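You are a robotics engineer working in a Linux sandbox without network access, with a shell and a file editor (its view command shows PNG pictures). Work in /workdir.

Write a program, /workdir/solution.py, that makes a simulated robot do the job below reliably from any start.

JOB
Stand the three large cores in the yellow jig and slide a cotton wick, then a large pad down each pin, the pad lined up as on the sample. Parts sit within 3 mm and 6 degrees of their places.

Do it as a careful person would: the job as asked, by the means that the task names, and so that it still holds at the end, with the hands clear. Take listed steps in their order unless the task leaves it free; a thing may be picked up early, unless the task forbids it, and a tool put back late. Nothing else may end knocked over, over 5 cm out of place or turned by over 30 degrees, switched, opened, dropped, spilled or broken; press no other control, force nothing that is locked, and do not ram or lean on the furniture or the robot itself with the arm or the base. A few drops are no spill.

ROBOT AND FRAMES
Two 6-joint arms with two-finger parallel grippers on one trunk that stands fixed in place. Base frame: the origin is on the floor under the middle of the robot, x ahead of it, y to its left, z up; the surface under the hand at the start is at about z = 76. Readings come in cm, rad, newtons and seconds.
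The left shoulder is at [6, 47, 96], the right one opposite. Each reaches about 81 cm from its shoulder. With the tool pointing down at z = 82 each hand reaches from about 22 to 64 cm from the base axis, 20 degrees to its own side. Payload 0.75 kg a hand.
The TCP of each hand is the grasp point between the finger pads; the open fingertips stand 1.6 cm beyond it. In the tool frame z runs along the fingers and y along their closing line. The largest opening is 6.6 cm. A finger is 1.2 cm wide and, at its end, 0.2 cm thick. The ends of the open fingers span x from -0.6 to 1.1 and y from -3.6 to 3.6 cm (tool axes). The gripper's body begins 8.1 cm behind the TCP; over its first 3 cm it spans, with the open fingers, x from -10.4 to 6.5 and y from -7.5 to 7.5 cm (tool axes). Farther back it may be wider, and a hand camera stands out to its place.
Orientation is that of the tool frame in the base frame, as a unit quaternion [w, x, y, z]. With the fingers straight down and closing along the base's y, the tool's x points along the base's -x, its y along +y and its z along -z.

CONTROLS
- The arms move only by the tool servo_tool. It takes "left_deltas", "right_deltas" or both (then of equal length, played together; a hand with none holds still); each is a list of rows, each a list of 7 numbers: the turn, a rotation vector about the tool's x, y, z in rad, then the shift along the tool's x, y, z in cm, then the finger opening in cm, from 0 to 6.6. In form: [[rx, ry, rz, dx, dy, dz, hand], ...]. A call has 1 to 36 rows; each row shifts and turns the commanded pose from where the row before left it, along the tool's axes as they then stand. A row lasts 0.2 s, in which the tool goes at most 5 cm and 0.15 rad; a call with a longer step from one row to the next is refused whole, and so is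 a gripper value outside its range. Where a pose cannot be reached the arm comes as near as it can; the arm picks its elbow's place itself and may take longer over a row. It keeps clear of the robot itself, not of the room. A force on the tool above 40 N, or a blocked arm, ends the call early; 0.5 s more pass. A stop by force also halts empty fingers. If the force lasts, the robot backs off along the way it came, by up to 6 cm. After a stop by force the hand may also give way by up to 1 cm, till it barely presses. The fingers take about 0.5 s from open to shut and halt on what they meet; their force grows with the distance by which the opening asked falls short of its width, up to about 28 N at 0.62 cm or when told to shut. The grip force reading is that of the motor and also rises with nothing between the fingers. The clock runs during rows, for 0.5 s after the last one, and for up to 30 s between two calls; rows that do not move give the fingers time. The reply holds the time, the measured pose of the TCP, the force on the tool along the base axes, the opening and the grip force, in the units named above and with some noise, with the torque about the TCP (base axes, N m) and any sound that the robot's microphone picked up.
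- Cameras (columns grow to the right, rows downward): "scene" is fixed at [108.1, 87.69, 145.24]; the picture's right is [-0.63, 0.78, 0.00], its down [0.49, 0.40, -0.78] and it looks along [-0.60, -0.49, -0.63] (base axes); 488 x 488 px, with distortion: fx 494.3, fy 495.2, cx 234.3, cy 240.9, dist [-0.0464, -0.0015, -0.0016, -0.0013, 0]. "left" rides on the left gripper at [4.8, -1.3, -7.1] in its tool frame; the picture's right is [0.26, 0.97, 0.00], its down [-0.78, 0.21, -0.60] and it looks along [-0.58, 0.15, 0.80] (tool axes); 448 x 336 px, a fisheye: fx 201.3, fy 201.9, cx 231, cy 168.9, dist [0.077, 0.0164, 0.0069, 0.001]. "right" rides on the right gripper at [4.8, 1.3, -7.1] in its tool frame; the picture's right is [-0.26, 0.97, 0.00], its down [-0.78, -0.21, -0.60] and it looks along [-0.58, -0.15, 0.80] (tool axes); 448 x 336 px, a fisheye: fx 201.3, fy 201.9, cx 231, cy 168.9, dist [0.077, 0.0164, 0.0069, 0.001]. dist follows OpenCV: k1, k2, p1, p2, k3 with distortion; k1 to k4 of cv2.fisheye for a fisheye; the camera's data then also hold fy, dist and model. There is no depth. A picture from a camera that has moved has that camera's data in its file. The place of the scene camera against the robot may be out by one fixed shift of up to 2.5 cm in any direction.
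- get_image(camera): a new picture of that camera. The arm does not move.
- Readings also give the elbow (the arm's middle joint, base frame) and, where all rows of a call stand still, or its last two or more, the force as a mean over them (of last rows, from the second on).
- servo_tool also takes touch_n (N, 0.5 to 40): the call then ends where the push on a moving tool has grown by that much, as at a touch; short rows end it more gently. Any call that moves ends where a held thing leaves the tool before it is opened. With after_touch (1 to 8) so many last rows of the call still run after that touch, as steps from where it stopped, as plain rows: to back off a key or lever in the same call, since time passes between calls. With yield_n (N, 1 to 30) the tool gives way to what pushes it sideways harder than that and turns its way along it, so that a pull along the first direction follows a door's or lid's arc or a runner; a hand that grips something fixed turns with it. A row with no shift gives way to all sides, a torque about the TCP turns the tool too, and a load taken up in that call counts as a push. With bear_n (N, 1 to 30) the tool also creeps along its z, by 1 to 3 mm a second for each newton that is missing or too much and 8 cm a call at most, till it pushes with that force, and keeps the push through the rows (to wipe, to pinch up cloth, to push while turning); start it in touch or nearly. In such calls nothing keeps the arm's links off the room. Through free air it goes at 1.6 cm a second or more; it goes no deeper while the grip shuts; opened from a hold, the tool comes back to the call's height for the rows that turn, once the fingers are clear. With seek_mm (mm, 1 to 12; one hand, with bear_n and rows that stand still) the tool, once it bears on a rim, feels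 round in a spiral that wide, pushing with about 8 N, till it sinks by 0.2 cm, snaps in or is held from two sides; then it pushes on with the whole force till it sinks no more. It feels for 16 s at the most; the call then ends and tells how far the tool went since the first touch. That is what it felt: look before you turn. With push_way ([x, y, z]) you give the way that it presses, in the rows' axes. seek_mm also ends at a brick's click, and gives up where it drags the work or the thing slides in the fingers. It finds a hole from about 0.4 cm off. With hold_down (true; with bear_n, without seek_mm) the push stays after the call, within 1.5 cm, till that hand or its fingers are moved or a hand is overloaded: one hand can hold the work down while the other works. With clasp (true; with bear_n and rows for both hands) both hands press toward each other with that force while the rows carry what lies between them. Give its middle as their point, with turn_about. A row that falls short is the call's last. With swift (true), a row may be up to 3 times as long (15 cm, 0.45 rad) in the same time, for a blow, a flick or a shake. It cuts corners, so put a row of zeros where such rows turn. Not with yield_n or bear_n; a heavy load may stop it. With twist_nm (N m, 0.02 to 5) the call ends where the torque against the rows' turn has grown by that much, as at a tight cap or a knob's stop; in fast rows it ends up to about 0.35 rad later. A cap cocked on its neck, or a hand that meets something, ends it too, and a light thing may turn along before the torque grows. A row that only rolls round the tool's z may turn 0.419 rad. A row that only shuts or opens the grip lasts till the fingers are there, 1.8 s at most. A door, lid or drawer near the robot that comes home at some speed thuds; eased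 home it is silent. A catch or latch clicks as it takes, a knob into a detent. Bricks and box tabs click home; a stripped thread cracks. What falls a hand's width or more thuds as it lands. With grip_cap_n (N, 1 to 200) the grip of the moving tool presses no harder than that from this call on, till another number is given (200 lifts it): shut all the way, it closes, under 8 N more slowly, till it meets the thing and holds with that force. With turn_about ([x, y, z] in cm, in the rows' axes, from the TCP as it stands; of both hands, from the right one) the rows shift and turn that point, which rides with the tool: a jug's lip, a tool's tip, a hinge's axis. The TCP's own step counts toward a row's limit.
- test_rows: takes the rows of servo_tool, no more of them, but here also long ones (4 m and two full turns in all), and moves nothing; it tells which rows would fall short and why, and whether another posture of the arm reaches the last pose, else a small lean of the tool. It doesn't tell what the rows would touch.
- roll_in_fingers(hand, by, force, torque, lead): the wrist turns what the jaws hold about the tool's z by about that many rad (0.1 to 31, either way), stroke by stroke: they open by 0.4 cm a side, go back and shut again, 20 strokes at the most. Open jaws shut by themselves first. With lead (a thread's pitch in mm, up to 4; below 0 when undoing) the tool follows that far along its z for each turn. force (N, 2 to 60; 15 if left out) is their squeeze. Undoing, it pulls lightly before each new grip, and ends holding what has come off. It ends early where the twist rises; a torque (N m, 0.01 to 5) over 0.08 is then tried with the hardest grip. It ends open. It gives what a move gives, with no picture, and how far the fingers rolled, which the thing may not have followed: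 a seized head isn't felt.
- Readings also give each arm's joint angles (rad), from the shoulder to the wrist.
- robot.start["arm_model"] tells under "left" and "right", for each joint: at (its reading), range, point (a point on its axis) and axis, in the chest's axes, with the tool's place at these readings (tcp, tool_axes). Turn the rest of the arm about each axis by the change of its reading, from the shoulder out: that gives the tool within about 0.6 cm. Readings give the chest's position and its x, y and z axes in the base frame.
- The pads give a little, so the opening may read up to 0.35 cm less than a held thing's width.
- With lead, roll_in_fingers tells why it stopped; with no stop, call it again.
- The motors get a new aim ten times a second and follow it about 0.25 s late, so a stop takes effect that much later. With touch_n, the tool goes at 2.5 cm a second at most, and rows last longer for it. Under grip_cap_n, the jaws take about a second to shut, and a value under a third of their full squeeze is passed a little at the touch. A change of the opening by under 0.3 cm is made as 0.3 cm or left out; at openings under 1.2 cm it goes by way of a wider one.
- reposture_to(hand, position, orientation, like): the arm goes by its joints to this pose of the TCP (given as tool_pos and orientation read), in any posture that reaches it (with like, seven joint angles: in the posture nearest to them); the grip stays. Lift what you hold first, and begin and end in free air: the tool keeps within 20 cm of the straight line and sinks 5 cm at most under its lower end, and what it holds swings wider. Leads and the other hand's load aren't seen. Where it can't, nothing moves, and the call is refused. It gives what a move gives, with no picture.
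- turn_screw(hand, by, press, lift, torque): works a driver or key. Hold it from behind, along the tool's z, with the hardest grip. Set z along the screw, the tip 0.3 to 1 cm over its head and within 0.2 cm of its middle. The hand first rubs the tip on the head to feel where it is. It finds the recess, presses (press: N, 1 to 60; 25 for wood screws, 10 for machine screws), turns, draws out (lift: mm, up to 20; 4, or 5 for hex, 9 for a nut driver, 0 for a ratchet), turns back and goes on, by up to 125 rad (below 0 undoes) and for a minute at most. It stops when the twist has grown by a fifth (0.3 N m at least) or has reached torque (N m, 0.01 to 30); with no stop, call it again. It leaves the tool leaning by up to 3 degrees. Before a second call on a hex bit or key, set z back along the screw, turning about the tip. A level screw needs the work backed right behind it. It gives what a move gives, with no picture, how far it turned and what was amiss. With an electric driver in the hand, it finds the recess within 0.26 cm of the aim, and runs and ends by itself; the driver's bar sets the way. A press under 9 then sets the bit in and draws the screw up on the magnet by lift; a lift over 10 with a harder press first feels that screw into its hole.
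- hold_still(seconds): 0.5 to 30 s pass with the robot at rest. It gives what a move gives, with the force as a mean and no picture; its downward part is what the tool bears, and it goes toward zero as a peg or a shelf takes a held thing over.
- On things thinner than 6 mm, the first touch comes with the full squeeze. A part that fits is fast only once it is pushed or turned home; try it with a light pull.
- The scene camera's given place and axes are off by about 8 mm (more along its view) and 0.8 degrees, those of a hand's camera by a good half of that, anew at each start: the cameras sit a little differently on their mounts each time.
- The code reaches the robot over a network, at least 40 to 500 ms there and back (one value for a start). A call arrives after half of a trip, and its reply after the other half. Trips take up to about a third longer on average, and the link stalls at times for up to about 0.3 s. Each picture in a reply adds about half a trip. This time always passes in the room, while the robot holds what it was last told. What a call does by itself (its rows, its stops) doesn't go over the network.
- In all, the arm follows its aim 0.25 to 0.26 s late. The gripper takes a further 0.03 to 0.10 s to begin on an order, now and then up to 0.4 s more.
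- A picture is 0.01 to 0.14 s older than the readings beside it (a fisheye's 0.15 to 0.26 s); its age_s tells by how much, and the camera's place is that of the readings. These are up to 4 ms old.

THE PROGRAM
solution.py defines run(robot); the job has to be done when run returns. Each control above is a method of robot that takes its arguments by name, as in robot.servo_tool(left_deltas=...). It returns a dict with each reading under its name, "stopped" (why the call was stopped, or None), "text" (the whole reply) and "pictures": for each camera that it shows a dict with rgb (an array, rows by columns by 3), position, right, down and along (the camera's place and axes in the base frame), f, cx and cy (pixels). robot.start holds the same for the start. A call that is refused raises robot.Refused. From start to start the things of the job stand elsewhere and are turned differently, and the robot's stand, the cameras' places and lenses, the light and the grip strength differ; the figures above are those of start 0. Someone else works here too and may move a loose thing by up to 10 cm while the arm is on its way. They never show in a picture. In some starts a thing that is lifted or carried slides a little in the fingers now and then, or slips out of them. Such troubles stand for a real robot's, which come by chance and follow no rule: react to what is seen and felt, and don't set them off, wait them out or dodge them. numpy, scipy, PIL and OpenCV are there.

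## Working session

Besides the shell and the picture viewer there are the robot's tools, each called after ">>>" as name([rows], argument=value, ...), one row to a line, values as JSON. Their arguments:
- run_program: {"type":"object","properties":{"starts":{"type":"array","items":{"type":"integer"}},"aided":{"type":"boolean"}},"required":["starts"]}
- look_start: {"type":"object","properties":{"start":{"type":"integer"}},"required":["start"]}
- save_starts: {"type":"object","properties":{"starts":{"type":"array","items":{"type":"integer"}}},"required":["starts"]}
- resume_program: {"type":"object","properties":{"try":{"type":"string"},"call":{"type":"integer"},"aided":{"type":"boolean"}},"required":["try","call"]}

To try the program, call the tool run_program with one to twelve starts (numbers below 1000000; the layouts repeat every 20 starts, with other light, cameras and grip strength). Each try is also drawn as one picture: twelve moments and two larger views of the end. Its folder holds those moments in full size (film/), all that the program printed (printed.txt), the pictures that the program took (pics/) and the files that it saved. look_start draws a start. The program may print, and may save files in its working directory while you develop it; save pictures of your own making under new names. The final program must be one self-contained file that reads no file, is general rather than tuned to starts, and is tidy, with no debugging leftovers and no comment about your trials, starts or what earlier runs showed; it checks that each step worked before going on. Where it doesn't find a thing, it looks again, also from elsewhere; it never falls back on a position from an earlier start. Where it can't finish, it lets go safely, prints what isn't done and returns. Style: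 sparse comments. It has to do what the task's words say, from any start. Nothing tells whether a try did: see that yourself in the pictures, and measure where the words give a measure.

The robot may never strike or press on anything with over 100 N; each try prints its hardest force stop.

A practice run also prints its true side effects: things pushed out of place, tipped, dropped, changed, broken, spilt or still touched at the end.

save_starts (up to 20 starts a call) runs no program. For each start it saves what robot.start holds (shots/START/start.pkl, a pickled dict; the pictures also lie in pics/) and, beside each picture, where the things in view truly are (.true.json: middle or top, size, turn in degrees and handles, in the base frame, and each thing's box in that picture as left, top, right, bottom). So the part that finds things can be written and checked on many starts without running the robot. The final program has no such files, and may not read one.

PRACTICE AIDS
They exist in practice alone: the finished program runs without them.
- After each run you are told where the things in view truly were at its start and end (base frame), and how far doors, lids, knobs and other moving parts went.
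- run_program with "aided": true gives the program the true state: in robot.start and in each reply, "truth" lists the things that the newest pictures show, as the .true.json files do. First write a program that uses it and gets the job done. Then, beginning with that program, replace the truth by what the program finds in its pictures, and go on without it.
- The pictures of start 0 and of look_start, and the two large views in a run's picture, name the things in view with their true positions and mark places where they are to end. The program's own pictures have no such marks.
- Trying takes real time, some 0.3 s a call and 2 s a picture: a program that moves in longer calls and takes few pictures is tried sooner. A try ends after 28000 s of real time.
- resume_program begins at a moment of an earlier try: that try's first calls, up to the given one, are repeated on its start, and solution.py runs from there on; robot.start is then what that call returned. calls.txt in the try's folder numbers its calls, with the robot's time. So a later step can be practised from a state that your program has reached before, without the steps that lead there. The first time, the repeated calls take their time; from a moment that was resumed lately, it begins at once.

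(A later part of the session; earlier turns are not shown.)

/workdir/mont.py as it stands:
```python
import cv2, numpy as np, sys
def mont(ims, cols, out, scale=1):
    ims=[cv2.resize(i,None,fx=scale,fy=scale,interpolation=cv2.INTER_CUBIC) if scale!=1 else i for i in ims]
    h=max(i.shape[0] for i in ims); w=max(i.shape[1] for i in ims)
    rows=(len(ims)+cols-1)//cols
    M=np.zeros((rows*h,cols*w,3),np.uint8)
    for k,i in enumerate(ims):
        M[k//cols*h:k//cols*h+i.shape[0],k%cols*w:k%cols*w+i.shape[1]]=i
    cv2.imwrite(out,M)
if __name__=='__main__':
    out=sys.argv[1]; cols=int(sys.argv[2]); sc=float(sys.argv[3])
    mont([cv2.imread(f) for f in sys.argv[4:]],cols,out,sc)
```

View /workdir/v/a.png

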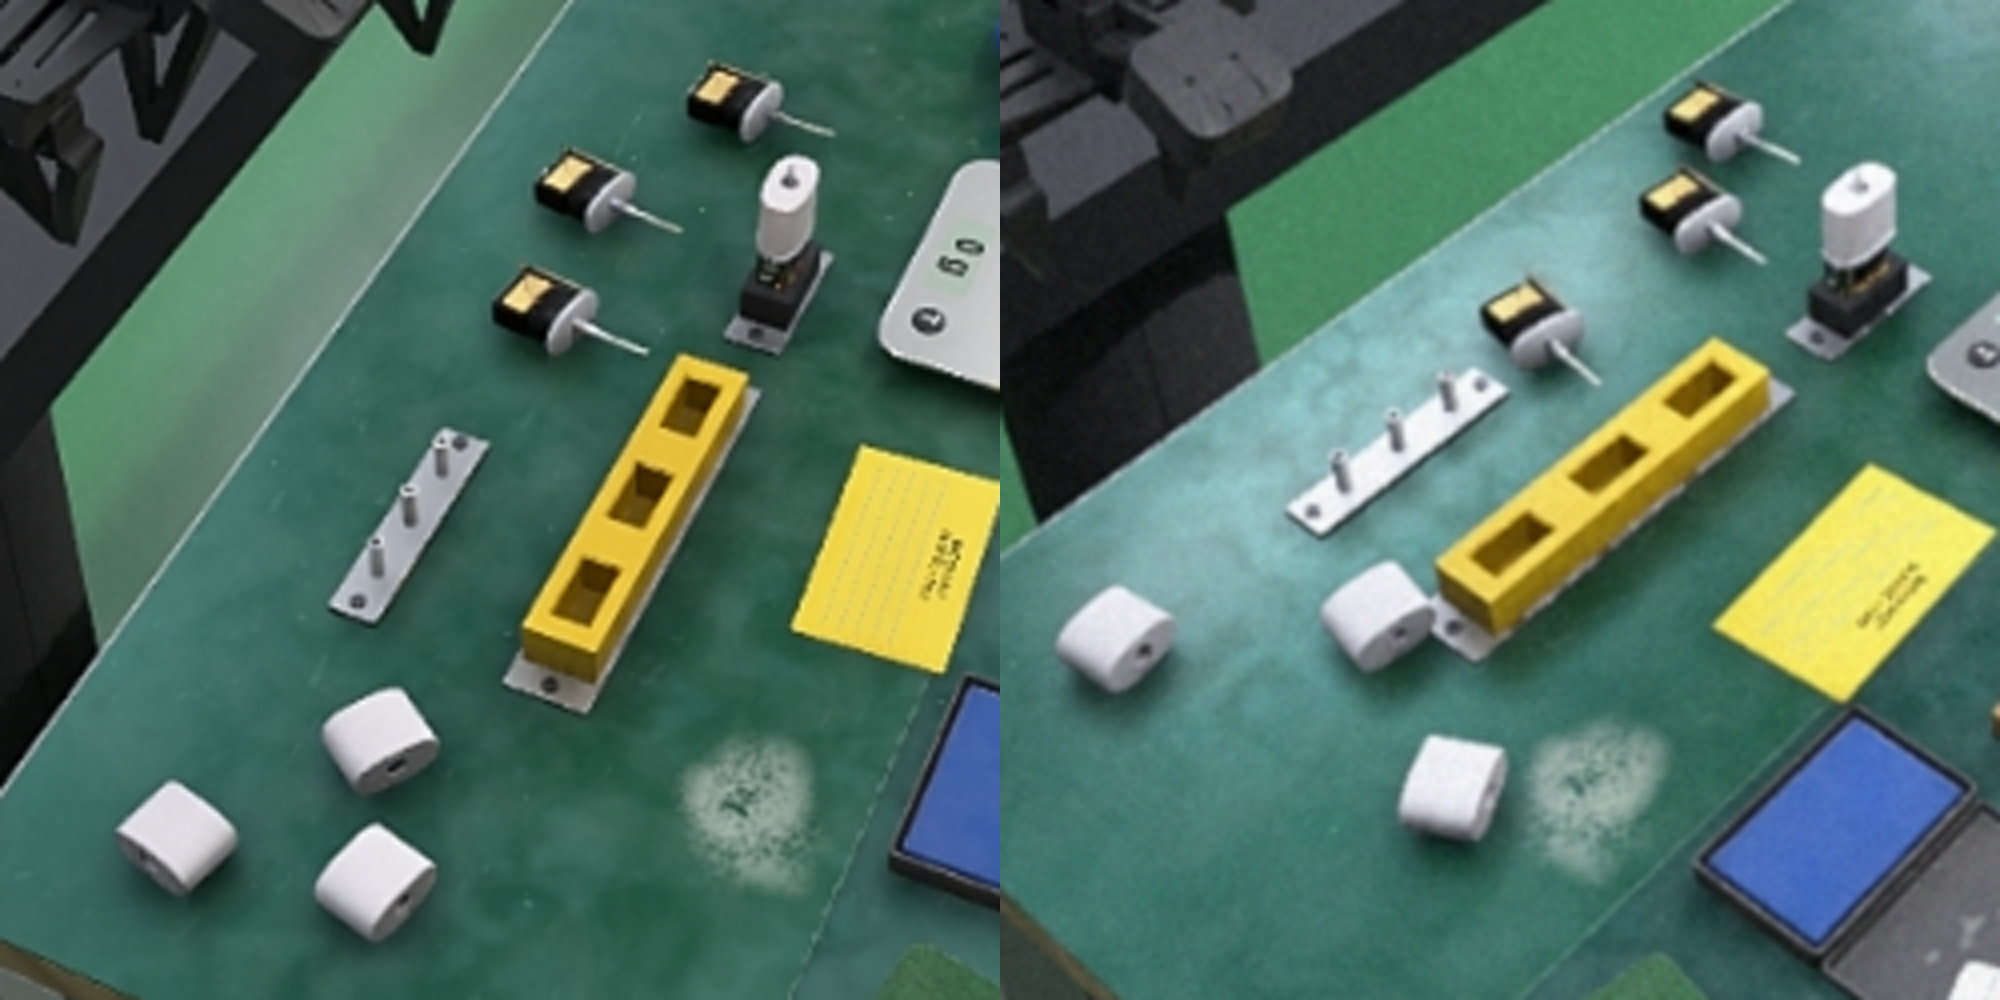

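View /workdir/v/c.png

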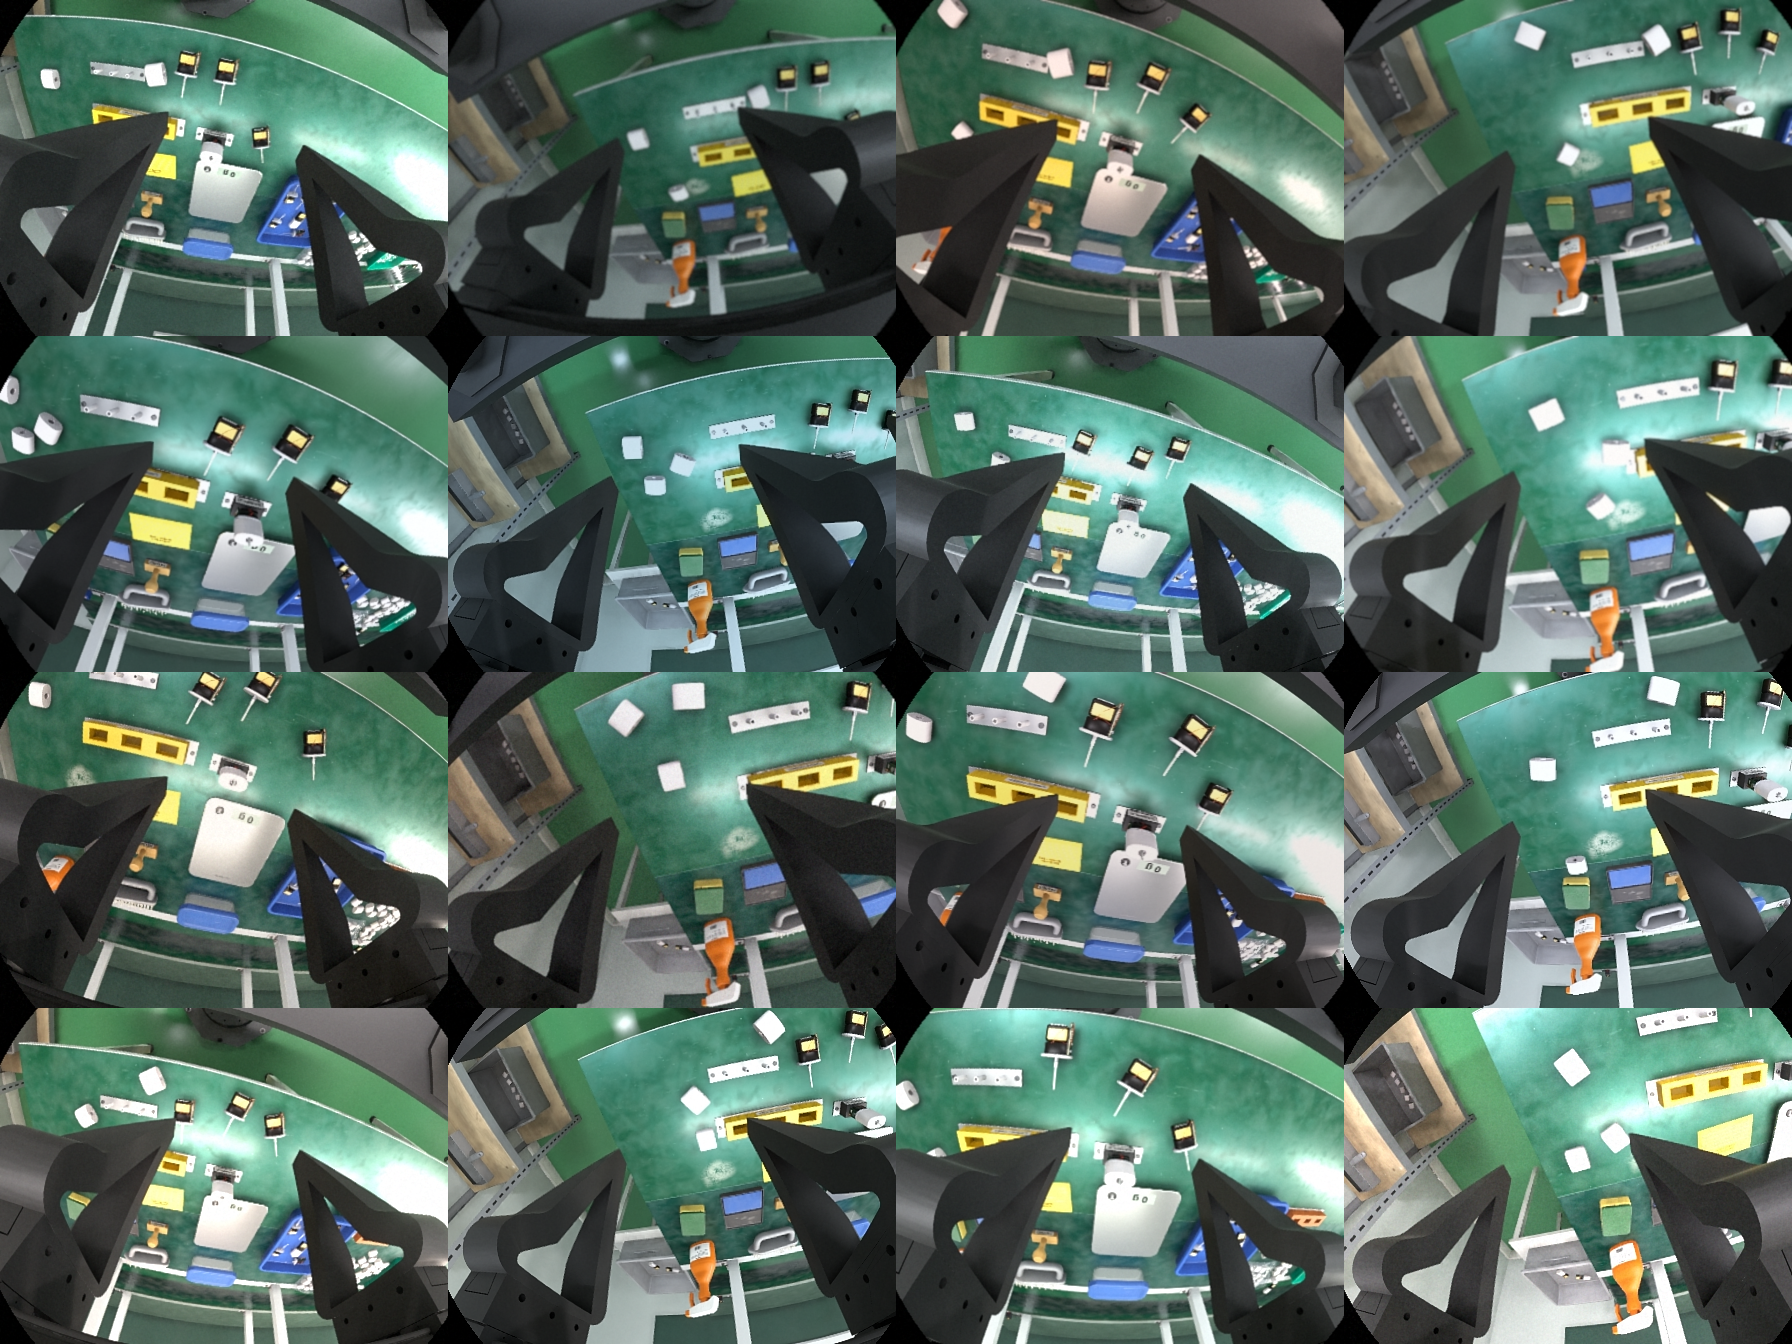

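```bash
cd /workdir; cat > lib0.py <<'E'
import numpy as np, pickle, time, cv2
from scipy.spatial.transform import Rotation as Rot
np.set_printoptions(precision=3, suppress=True, linewidth=160)
DOWN=np.array([[-1.,0,0],[0,1,0],[0,0,-1]])
def rv(v): return Rot.from_rotvec(v).as_matrix()
def lg(R): return Rot.from_matrix(R).as_rotvec()
def ori(yaw=0,pitch=0,roll=0):
    return rv([0,0,np.radians(yaw)])@rv([0,-np.radians(pitch),0])@DOWN@rv([0,0,np.radians(roll)])
def pose(r,h):
    q=r[h+'_orientation']
    return np.array(r[h+'_tool_pos'],float), Rot.from_quat([q[1],q[2],q[3],q[0]]).as_matrix()
class Bot:
    def __init__(s,robot):
        s.r=robot; s.last=robot.start; s.cmd={h:pose(robot.start,h) for h in('left','right')}; s.w={'left':6.6,'right':6.6}; s.log=[]; s.n=0
    def rows(s,h,p,R,step=3.,rs=.12,w=None,still=0):
        p0,R0=s.cmd[h]
        if w is not None: s.w[h]=w
        d=lg(R0.T@R); n=max(1,int(np.ceil(max(np.linalg.norm(p-p0)/step,np.linalg.norm(d)/rs))))
        out=[]
        for i in range(n):
            Ri=R0@rv(d*i/n)
            out.append([*map(float,d/n),*map(float,Ri.T@(p-p0)/n),s.w[h]])
        return out+[[0,0,0,0,0,0,s.w[h]]]*still
    def go(s,h,p,R=None,step=3.,rs=.12,w=None,still=0,**k):
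        p=np.array(p,float); R=s.cmd[h][1] if R is None else R
        rows=s.rows(h,p,R,step,rs,w,still)
        for i in range(0,len(rows),36):
            s.last=s.r.servo_tool(**{h+'_deltas':rows[i:i+36]},**k)
        s.cmd[h]=(p,R)
        pm,Rm=pose(s.last,h)
        print(h,'t',s.last['time_s'],'cmd',p,'err',pm-p,np.degrees(lg(Rm@R.T)),'F',s.last[h+'_force'],'w',s.last[h+'_gripper_width'],s.last[h+'_finger_force'],'J',s.last[h+'_joint angles'],s.last['stopped'],list(s.last['pictures']))
        return s.last
    def pic(s,c,tag=''):
        r=s.r.get_image(camera=c)
        s.log.append(dict(tag=tag,cam=c,reply=r,read={k:v for k,v in s.last.items() if k!='pictures'}))
        return r
    def save(s): pickle.dump(s.log,open('log.pkl','wb'))
E
cat > exp1.py <<'E'
def run(robot):
    b=Bot(robot)
    t0=time.time()
    r=b.go('left',[30,25,100],ori())
    print(r['text']); print(r.keys())
    r=b.go('right',[44,-3,88],ori())
    r=b.pic('right'); print(r['text']); print(r.keys())
    b.go('right',[44,-3,88],ori()); 
    b.go('right',[44,-3,88],ori()); 
    b.go('right',[46,-3,83],ori()); b.pic('right')
    b.go('right',[38,-6.5,83],ori()); b.pic('right')
    b.go('right',[38,-6.5,81.5],ori()); b.pic('right')
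    b.go('right',[38,-6.5,88],ori())
    b.go('right',[42.9,-19.4,86],ori())
    b.go('right',[42.9,-19.4,81],ori()); b.pic('right')
    for w in (5,4,3,2,1,0):
        b.go('right',[42.9,-19.4,86],ori(),w=w,still=4); b.pic('right')
    b.go('right',[35,-25,100],ori(),w=6.6)
    b.go('left',[38,18.5,88],ori());b.pic('left')
    b.go('left',[37,18.5,82],ori());b.pic('left')
    b.go('left',[37,18.5,90],ori())
    b.go('left',[45,15,92],ori());b.pic('left')
    b.go('left',[43,14,87],ori(0,40));b.pic('left');b.pic('scene')
    b.go('left',[43,2,86],ori(0,45));b.pic('left');b.pic('scene')
    b.go('left',[40,18,95],ori(0,0))
    b.go('left',[40,18,90],ori(0,-35));b.pic('left');b.pic('scene')
    print(time.time()-t0)
    b.save()
E
cat lib0.py exp1.py > solution.py
```

```text
(no output)
```

>>> run_program(starts=[3], aided=true)

```text
start 3: the program ran to its end; ended at 54 s after 45 calls; force stops 0; side effects: none; picture: runs/003_start3/film.png
truly, at the start (base frame, cm): large core middle [43.1, 29.3, 77.3], turned 83.0 degrees; cotton wick middle [38.0, -2.9, 77.8], turned -90.0 degrees; large pad middle [42.9, -19.4, 77.2], turned 56.0 degrees; large core middle [38.2, 18.5, 77.3], turned 79.0 degrees; cotton wick middle [38.0, -6.5, 77.8], turned -90.0 degrees; large pad middle [46.2, -26.2, 77.2], turned 76.0 degrees; large core middle [40.1, 9.0, 77.3], turned 80.0 degrees; cotton wick middle [38.0, -10.1, 77.8], turned -90.0 degrees; large pad middle [37.0, -27.9, 77.2], turned -14.0 degrees; bench scale tare button middle [57.4, 16.5, 77.9], slid to -0.0 (shut 0.0, open 0.2); batch card middle [61.0, 2.0, 76.1], turned -86.0 degrees; bench scale middle [66.0, 22.0, 76.9], turned -90.0 degrees; rubber stamp middle [73.0, 2.0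, 79.9], turned -90.0 degrees
truly, at the end (base frame, cm): large core middle [43.1, 29.3, 77.3], turned 83.0 degrees; cotton wick middle [38.0, -2.9, 77.8], turned -90.0 degrees; large pad middle [42.9, -19.4, 77.2], turned 56.0 degrees; large core middle [38.2, 18.5, 77.3], turned 79.0 degrees; cotton wick middle [38.0, -6.5, 77.8], turned -90.0 degrees; large pad middle [46.2, -26.2, 77.2], turned 76.0 degrees; large core middle [40.1, 9.0, 77.3], turned 80.0 degrees; cotton wick middle [38.0, -10.1, 77.8], turned -90.0 degrees; large pad middle [37.0, -27.9, 77.2], turned -14.0 degrees; bench scale tare button middle [57.4, 16.5, 77.9], slid to -0.0 (shut 0.0, open 0.2); bench scale middle [66.0, 22.0, 76.9], turned -90.0 degrees; batch card middle [61.0, 2.0, 76.1], turned -86.0 degrees; vaporiser core middle [60.8, 41.3, 77.2], turned -86.0 degrees; vaporiser core middle [62.5, 45.9, 77.2], turned 78.0 degrees; rubber stamp middle [73.0, 2.0, 79.9], turned -90.0 degrees; vaporiser core middle [60.6, 50.3, 77.2], turned 82.0 degrees
truly, parts that move: bench scale tare button slides from 0 (shut) to 2 (open) mm: -0 at the start, -0 to -0 on the way, -0 at the end
.4  86. ] err [-0.37 -0.13 -1.06] [-0.573  1.375 -0.344] F [0.5, 1.6, -5.8] w 5.02 0.1 J [0.642, 0.511, 0.0, 1.557, 0.007, 1.1, 0.642] None []
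right t 21.8 cmd [ 42.9 -19.4  86. ] err [-0.31 -0.11 -0.98] [-0.573  1.26  -0.344] F [3.1, 2.6, -4.8] w 3.99 0.0 J [0.642, 0.511, 0.0, 1.557, 0.007, 1.1, 0.642] None []
right t 24.3 cmd [ 42.9 -19.4  86. ] err [-0.24 -0.09 -0.91] [-0.458  1.146 -0.344] F [6.1, 4.8, -4.1] w 3.0 0.1 J [0.642, 0.51, 0.0, 1.555, 0.007, 1.098, 0.642] None []
right t 26.9 cmd [ 42.9 -19.4  86. ] err [-0.27 -0.09 -0.8 ] [-0.458  1.146 -0.344] F [1.5, 1.1, -3.2] w 2.01 0.0 J [0.642, 0.508, 0.0, 1.553, 0.007, 1.101, 0.642] None []
right t 29.4 cmd [ 42.9 -19.4  86. ] err [-0.22 -0.04 -0.73] [-0.458  1.146 -0.344] F [2.1, 2.5, -4.5] w 0.99 0.1 J [0.642, 0.508, 0.0, 1.552, 0.007, 1.101, 0.642] None []
right t 32.0 cmd [ 42.9 -19.4  86. ] err [-0.2  -0.03 -0.68] [-0.458  1.031 -0.229] F [3.3, 1.6, -2.9] w 0.0 23.2 J [0.642, 0.506, 0.0, 1.552, 0.007, 1.101, 0.642] None []
right t 34.5 cmd [ 35. -25. 100.] err [ 0.03  0.11 -0.49] [ 0.229  0.344 -0.344] F [6.0, 5.6, 0.7] w 6.57 0.1 J [0.646, 0.042, 0.0, 1.738, 0.007, 1.363, 0.649] None []
left t 36.6 cmd [38.  18.5 88. ] err [-0.33  0.02  0.27] [-0.229  0.344  0.344] F [-5.8, 4.5, 0.9] w 6.6 0.0 J [0.73, 0.354, 0.0, 1.696, 0.007, 1.094, 0.731] None []
left t 38.5 cmd [37.  18.5 82. ] err [ 0.11 -0.15  0.7 ] [-0.688 -0.458  0.229] F [0.6, -0.5, 3.7] w 6.6 0.0 J [0.742, 0.435, 0.0, 1.78, 0.007, 0.913, 0.74] None []
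left t 40.4 cmd [37.  18.5 90. ] err [-0.25  0.23 -0.84] [0.458 1.031 0.229] F [0.9, -0.6, -5.1] w 6.6 0.0 J [0.74, 0.326, 0.0, 1.705, 0.007, 1.127, 0.74] None []
left t 41.8 cmd [45. 15. 92.] err [-0.24  0.11  0.21] [-0.229  0.115  0.344] F [-8.5, 7.1, -1.5] w 6.6 0.0 J [0.686, 0.552, 0.0, 1.229, 0.003, 1.36, 0.691] None []
left t 44.3 cmd [43. 14. 87.] err [ 0.05 -0.07 -0.05] [-0.088  0.484  0.578] F [3.6, -5.8, -1.2] w 6.6 0.0 J [0.937, 0.419, 0.0, 1.822, -0.942, 0.689, 1.634] None []
left t 47.2 cmd [43.  2. 86.] err [-0.12  0.22  0.36] [ 0.044  0.078 -0.106] F [-4.8, 10.2, 1.8] w 6.6 0.1 J [1.1, 0.703, 0.0, 1.372, -0.934, 0.897, 1.644] None []
left t 50.4 cmd [40. 18. 95.] err [-0.07  0.06 -0.97] [0.802 0.802 0.344] F [1.4, -0.4, -4.6] w 6.6 0.0 J [0.707, 0.358, 0.0, 1.485, -0.002, 1.319, 0.712] None []
left t 52.5 cmd [40. 18. 90.] err [-0.05  0.15  0.33] [-0.109 -0.34   0.034] F [-10.4, 6.2, -0.8] w 6.6 0.2 J [0.565, 0.74, 0.0, 1.08, 0.325, 1.834, 0.567] None []
77.57614469528198
```

```bash
cd /workdir; ls runs/003_start3 runs/003_start3/pics | head -60; head -70 runs/003_start3/printed.txt | cut -c1-260; head -20 runs/003_start3/calls.txt | cut -c1-200
```

```text
runs/003_start3:
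calls.txt
film
film.png
log.pkl
pics
printed.txt
solution.py

runs/003_start3/pics:
000_left.json
000_left.png
000_right.json
000_right.png
000_scene.json
000_scene.png
003_right.json
003_right.png
008_right.json
008_right.png
010_right.json
010_right.png
013_right.json
013_right.png
018_right.json
018_right.png
020_right.json
020_right.png
022_right.json
022_right.png
025_right.json
025_right.png
027_right.json
027_right.png
030_right.json
030_right.png
032_right.json
032_right.png
036_left.json
036_left.png
039_left.json
039_left.png
042_left.json
042_left.png
045_left.json
045_left.png
046_scene.json
046_scene.png
048_left.json
048_left.png
049_scene.json
049_scene.png
052_left.json
052_left.png
053_scene.json
053_scene.png
left t 1.9 cmd [ 30.  25. 100.] err [ 0.   -0.27 -0.07] [-0.115  0.229  0.344] F [6.1, -5.0, 0.3] w 6.6 0.0 J [0.745, -0.082, 0.0, 1.869, 0.003, 1.356, 0.75] None []
time_s: 1.9
left_tool_pos: [30.0, 24.73, 99.93]
left_orientation: [-0.002, -0.003, 1.0, -0.001]
left_force: [6.1, -5.0, 0.3]
left_wrist_torque: [0.18, 0.05, 0.01]
left_gripper_width: 6.6
left_finger_force: 0.0
left_joint angles: [0.745, -0.082, 0.0, 1.869, 0.003, 1.356, 0.75]
left_elbow: [8.6, 44.62, 126.4]
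right_tool_pos: [31.04, -16.84, 106.45]
right_orientation: [-0.003, -0.002, 1.0, -0.006]
right_force: [1.8, 2.3, 0.8]
right_wrist_torque: [-0.02, 0.03, 0.01]
right_gripper_width: 6.6
right_finger_force: 0.0
right_joint angles: [0.878, 0.12, 0.0, 1.405, -0.002, 1.63, 0.874]
right_elbow: [12.09, -39.71, 125.11]
left joints allow a turn about the tool's z of: [3.665, -2.269]
chest position: [-0.0, -0.0, 96.01]
chest axes: [[1.0, 0.0, 0.0], [0.0, 1.0, 0.0], [0.0, 0.0, 1.0]]
dict_keys(['stopped', 'text', 'time_s', 'left_tool_pos', 'left_orientation', 'left_force', 'left_wrist_torque', 'left_gripper_width', 'left_finger_force', 'left_joint angles', 'left_elbow', 'right_tool_pos', 'right_orientation', 'right_force', 'right_wrist_tor
right t 4.5 cmd [44. -3. 88.] err [-0.03  0.01 -0.02] [-0.344  0.344  0.115] F [-11.9, -13.2, -1.2] w 6.6 0.0 J [0.859, 0.984, 0.0, 0.574, 0.002, 1.59, 0.857] None []
taken
dict_keys(['stopped', 'text', 'taken', 'truth', 'pictures'])
right t 6.0 cmd [44. -3. 88.] err [0.01 0.1  0.  ] [-0.229  0.229  0.115] F [-11.4, -13.7, -0.4] w 6.6 0.0 J [0.859, 0.988, 0.0, 0.567, 0.002, 1.59, 0.857] None []
right t 7.0 cmd [44. -3. 88.] err [0.02 0.1  0.  ] [-0.229  0.229  0.115] F [-11.0, -11.9, -1.2] w 6.6 0.0 J [0.859, 0.988, 0.0, 0.567, 0.002, 1.592, 0.857] None []
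right t 8.2 cmd [46. -3. 83.] err [-0.02  0.    0.09] [-0.344  0.573 -0.115] F [-10.3, -12.6, 0.6] w 6.6 0.0 J [0.833, 1.133, 0.0, 0.449, 0.002, 1.573, 0.834] None []
right t 10.4 cmd [38.  -6.5 83. ] err [-0.04  0.14 -1.06] [-1.031  0.802  0.   ] F [8.5, 10.2, -4.1] w 6.6 0.1 J [0.904, 0.745, 0.0, 1.241, 0.002, 1.18, 0.904] None []
right t 11.9 cmd [38.  -6.5 81.5] err [0.06 0.21 0.02] [-0.229  0.229  0.   ] F [3.4, 5.2, 1.2] w 6.6 0.0 J [0.904, 0.744, 0.0, 1.26, 0.0, 1.143, 0.904] None []
right t 13.8 cmd [38.  -6.5 88. ] err [-0.24 -0.11 -1.38] [-1.26   1.031  0.   ] F [1.4, 1.8, -5.1] w 6.6 0.0 J [0.904, 0.675, 0.0, 1.203, 0.002, 1.293, 0.904] None []
right t 15.7 cmd [ 42.9 -19.4  86. ] err [-0.22  0.02 -0.58] [-0.688  0.917 -0.344] F [9.6, 6.4, -2.9] w 6.6 0.1 J [0.646, 0.508, 0.0, 1.548, 0.002, 1.108, 0.651] None []
right t 17.0 cmd [ 42.9 -19.4  81. ] err [0.09 0.24 0.64] [ 0.344 -0.344 -0.229] F [1.2, 0.6, 4.0] w 6.6 0.0 J [0.646, 0.565, 0.0, 1.587, 0.002, 0.983, 0.648] None []
right t 19.6 cmd [ 42.9 -19.4  86. ] err [-0.37 -0.13 -1.06] [-0.573  1.375 -0.344] F [0.5, 1.6, -5.8] w 5.02 0.1 J [0.642, 0.511, 0.0, 1.557, 0.007, 1.1, 0.642] None []
right t 21.8 cmd [ 42.9 -19.4  86. ] err [-0.31 -0.11 -0.98] [-0.573  1.26  -0.344] F [3.1, 2.6, -4.8] w 3.99 0.0 J [0.642, 0.511, 0.0, 1.557, 0.007, 1.1, 0.642] None []
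right t 24.3 cmd [ 42.9 -19.4  86. ] err [-0.24 -0.09 -0.91] [-0.458  1.146 -0.344] F [6.1, 4.8, -4.1] w 3.0 0.1 J [0.642, 0.51, 0.0, 1.555, 0.007, 1.098, 0.642] None []
right t 26.9 cmd [ 42.9 -19.4  86. ] err [-0.27 -0.09 -0.8 ] [-0.458  1.146 -0.344] F [1.5, 1.1, -3.2] w 2.01 0.0 J [0.642, 0.508, 0.0, 1.553, 0.007, 1.101, 0.642] None []
right t 29.4 cmd [ 42.9 -19.4  86. ] err [-0.22 -0.04 -0.73] [-0.458  1.146 -0.344] F [2.1, 2.5, -4.5] w 0.99 0.1 J [0.642, 0.508, 0.0, 1.552, 0.007, 1.101, 0.642] None []
right t 32.0 cmd [ 42.9 -19.4  86. ] err [-0.2  -0.03 -0.68] [-0.458  1.031 -0.229] F [3.3, 1.6, -2.9] w 0.0 23.2 J [0.642, 0.506, 0.0, 1.552, 0.007, 1.101, 0.642] None []
right t 34.5 cmd [ 35. -25. 100.] err [ 0.03  0.11 -0.49] [ 0.229  0.344 -0.344] F [6.0, 5.6, 0.7] w 6.57 0.1 J [0.646, 0.042, 0.0, 1.738, 0.007, 1.363, 0.649] None []
left t 36.6 cmd [38.  18.5 88. ] err [-0.33  0.02  0.27] [-0.229  0.344  0.344] F [-5.8, 4.5, 0.9] w 6.6 0.0 J [0.73, 0.354, 0.0, 1.696, 0.007, 1.094, 0.731] None []
left t 38.5 cmd [37.  18.5 82. ] err [ 0.11 -0.15  0.7 ] [-0.688 -0.458  0.229] F [0.6, -0.5, 3.7] w 6.6 0.0 J [0.742, 0.435, 0.0, 1.78, 0.007, 0.913, 0.74] None []
left t 40.4 cmd [37.  18.5 90. ] err [-0.25  0.23 -0.84] [0.458 1.031 0.229] F [0.9, -0.6, -5.1] w 6.6 0.0 J [0.74, 0.326, 0.0, 1.705, 0.007, 1.127, 0.74] None []
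left t 41.8 cmd [45. 15. 92.] err [-0.24  0.11  0.21] [-0.229  0.115  0.344] F [-8.5, 7.1, -1.5] w 6.6 0.0 J [0.686, 0.552, 0.0, 1.229, 0.003, 1.36, 0.691] None []
left t 44.3 cmd [43. 14. 87.] err [ 0.05 -0.07 -0.05] [-0.088  0.484  0.578] F [3.6, -5.8, -1.2] w 6.6 0.0 J [0.937, 0.419, 0.0, 1.822, -0.942, 0.689, 1.634] None []
left t 47.2 cmd [43.  2. 86.] err [-0.12  0.22  0.36] [ 0.044  0.078 -0.106] F [-4.8, 10.2, 1.8] w 6.6 0.1 J [1.1, 0.703, 0.0, 1.372, -0.934, 0.897, 1.644] None []
left t 50.4 cmd [40. 18. 95.] err [-0.07  0.06 -0.97] [0.802 0.802 0.344] F [1.4, -0.4, -4.6] w 6.6 0.0 J [0.707, 0.358, 0.0, 1.485, -0.002, 1.319, 0.712] None []
left t 52.5 cmd [40. 18. 90.] err [-0.05  0.15  0.33] [-0.109 -0.34   0.034] F [-10.4, 6.2, -0.8] w 6.6 0.2 J [0.565, 0.74, 0.0, 1.08, 0.325, 1.834, 0.567] None []
77.57614469528198
1 1.9 s servo_tool
2 4.5 s servo_tool
3 4.8 s get_image
4 6.0 s servo_tool
5 7.0 s servo_tool
6 8.2 s servo_tool
7 8.7 s get_image
8 10.4 s servo_tool
9 10.7 s get_image
10 11.9 s servo_tool
11 12.3 s get_image
12 13.8 s servo_tool
13 15.7 s servo_tool
14 17.0 s servo_tool
15 17.4 s get_image
16 19.6 s servo_tool
17 19.9 s get_image
18 21.8 s servo_tool
19 22.1 s get_image
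20 24.3 s servo_tool
```

```bash
cd /workdir; P=runs/003_start3/pics; python3 mont.py v/a.png 2 2.2 $P/{003,008,013,018}_right.png; python3 mont.py v/b.png 2 2.2 $P/{039,042,045,048}_left.png; python3 - <<'E'
import pickle
L=pickle.load(open('/workdir/runs/003_start3/log.pkl','rb'))
r=L[0]['reply']; print(r['taken'], r['truth'], {k:v for k,v in r['pictures']['right'].items() if k!='rgb'})
E
```

```text
 [{'name': 'large core', 'centre': [43.1, 29.3, 77.3], 'size': [4.5, 2.5, 9.3], 'yaw': 83.0, 'tilt': 85, 'foot_top_z': [75.7, 78.9]}, {'name': 'cotton wick', 'centre': [38.0, -2.9, 77.8], 'size': [0.8, 0.8, 2.4], 'yaw': -90.0, 'tilt': 0, 'foot_top_z': [76.6, 79.0]}, {'name': 'large pad', 'centre': [42.9, -19.4, 77.2], 'size': [4.4, 2.5, 3.4], 'yaw': 56.0, 'tilt': 90, 'foot_top_z': [76.0, 78.5]}, {'name': 'large core', 'centre': [38.2, 18.5, 77.3], 'size': [4.5, 2.5, 9.3], 'yaw': 79.0, 'tilt': 85, 'foot_top_z': [75.7, 78.9]}, {'name': 'cotton wick', 'centre': [38.0, -6.5, 77.8], 'size': [0.8, 0.8, 2.4], 'yaw': -90.0, 'tilt': 0, 'foot_top_z': [76.6, 79.0]}, {'name': 'large pad', 'centre': [46.2, -26.2, 77.2], 'size': [4.4, 2.5, 3.4], 'yaw': 76.0, 'tilt': 90, 'foot_top_z': [76.0, 78.5]}, {'name': 'large core', 'centre': [40.1, 9.0, 77.3], 'size': [4.5, 2.5, 9.3], 'yaw': 80.0, 'tilt': 85, 'foot_top_z': [75.7, 78.9]}, {'name': 'cotton wick', 'centre': [38.0, -10.1, 77.8], 'size': [0.8, 0.8, 2.4], 'yaw': -90.0, 'tilt': 0, 'foot_top_z': [76.6, 79.0]}, {'name': 'large pad', 'centre': [37.0, -27.9, 77.2], 'size': [4.4, 2.5, 3.4], 'yaw': -14.0, 'tilt': 90, 'foot_top_z': [76.0, 78.5]}, {'name': 'batch card', 'centre': [61.0, 2.0, 76.1], 'size': [12.7, 7.6, 0.2], 'yaw': -86.0, 'tilt': 0, 'foot_top_z': [75.9, 76.3]}, {'name': 'bench scale tare button', 'centre': [57.4, 16.5, 77.9], 'handles':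 [[57.4, 16.5, 78.1]], 'moves': 'slides', 'axis': [0.0, 0.0, -1.0], 'now': -0.0, 'shut_open': [0.0, 0.2]}, {'name': 'ink pad', 'centre': [73.5, -10.0, 76.8], 'size': [11.0, 14.4, 1.6], 'yaw': -90.0, 'tilt': 0, 'foot_top_z': [76.0, 77.6]}, {'name': 'rubber stamp', 'centre': [73.0, 2.0, 79.9], 'size': [6.2, 3.0, 7.8], 'yaw': -90.0, 'tilt': 0, 'foot_top_z': [76.0, 83.8]}, {'name': 'bench scale', 'centre': [66.0, 22.0, 76.9], 'size': [17.0, 22.0, 1.8], 'yaw': -90.0, 'tilt': 0, 'foot_top_z': [76.0, 77.8]}, {'name': 'sponge', 'centre': [73.0, -24.0, 77.6], 'corners': [[77.9, -21.8, 77.7], [69.1, -20.3, 76.3], [68.1, -26.2, 77.7], [76.9, -27.7, 78.9]], 'top_z': 79.2}, {'name': 'vaporiser core', 'centre': [60.8, 41.3, 77.2], 'size': [3.2, 1.8, 8.1], 'yaw': -86.0, 'tilt': 86, 'foot_top_z': [76.0, 78.4]}] {'position': array([39.28, -1.61, 95.22]), 'right': array([ 0.2556,  0.9668, -0.0046]), 'down': array([ 0.779 , -0.2031,  0.5933]), 'along': array([ 0.5727, -0.1552, -0.8049]), 'f': 201.3, 'cx': 231.0, 'cy': 168.9, 'fy': 201.9, 'dist': array([0.077 , 0.0164, 0.0069, 0.001 ]), 'model': 'fisheye', 'age_s': 0.206}
```

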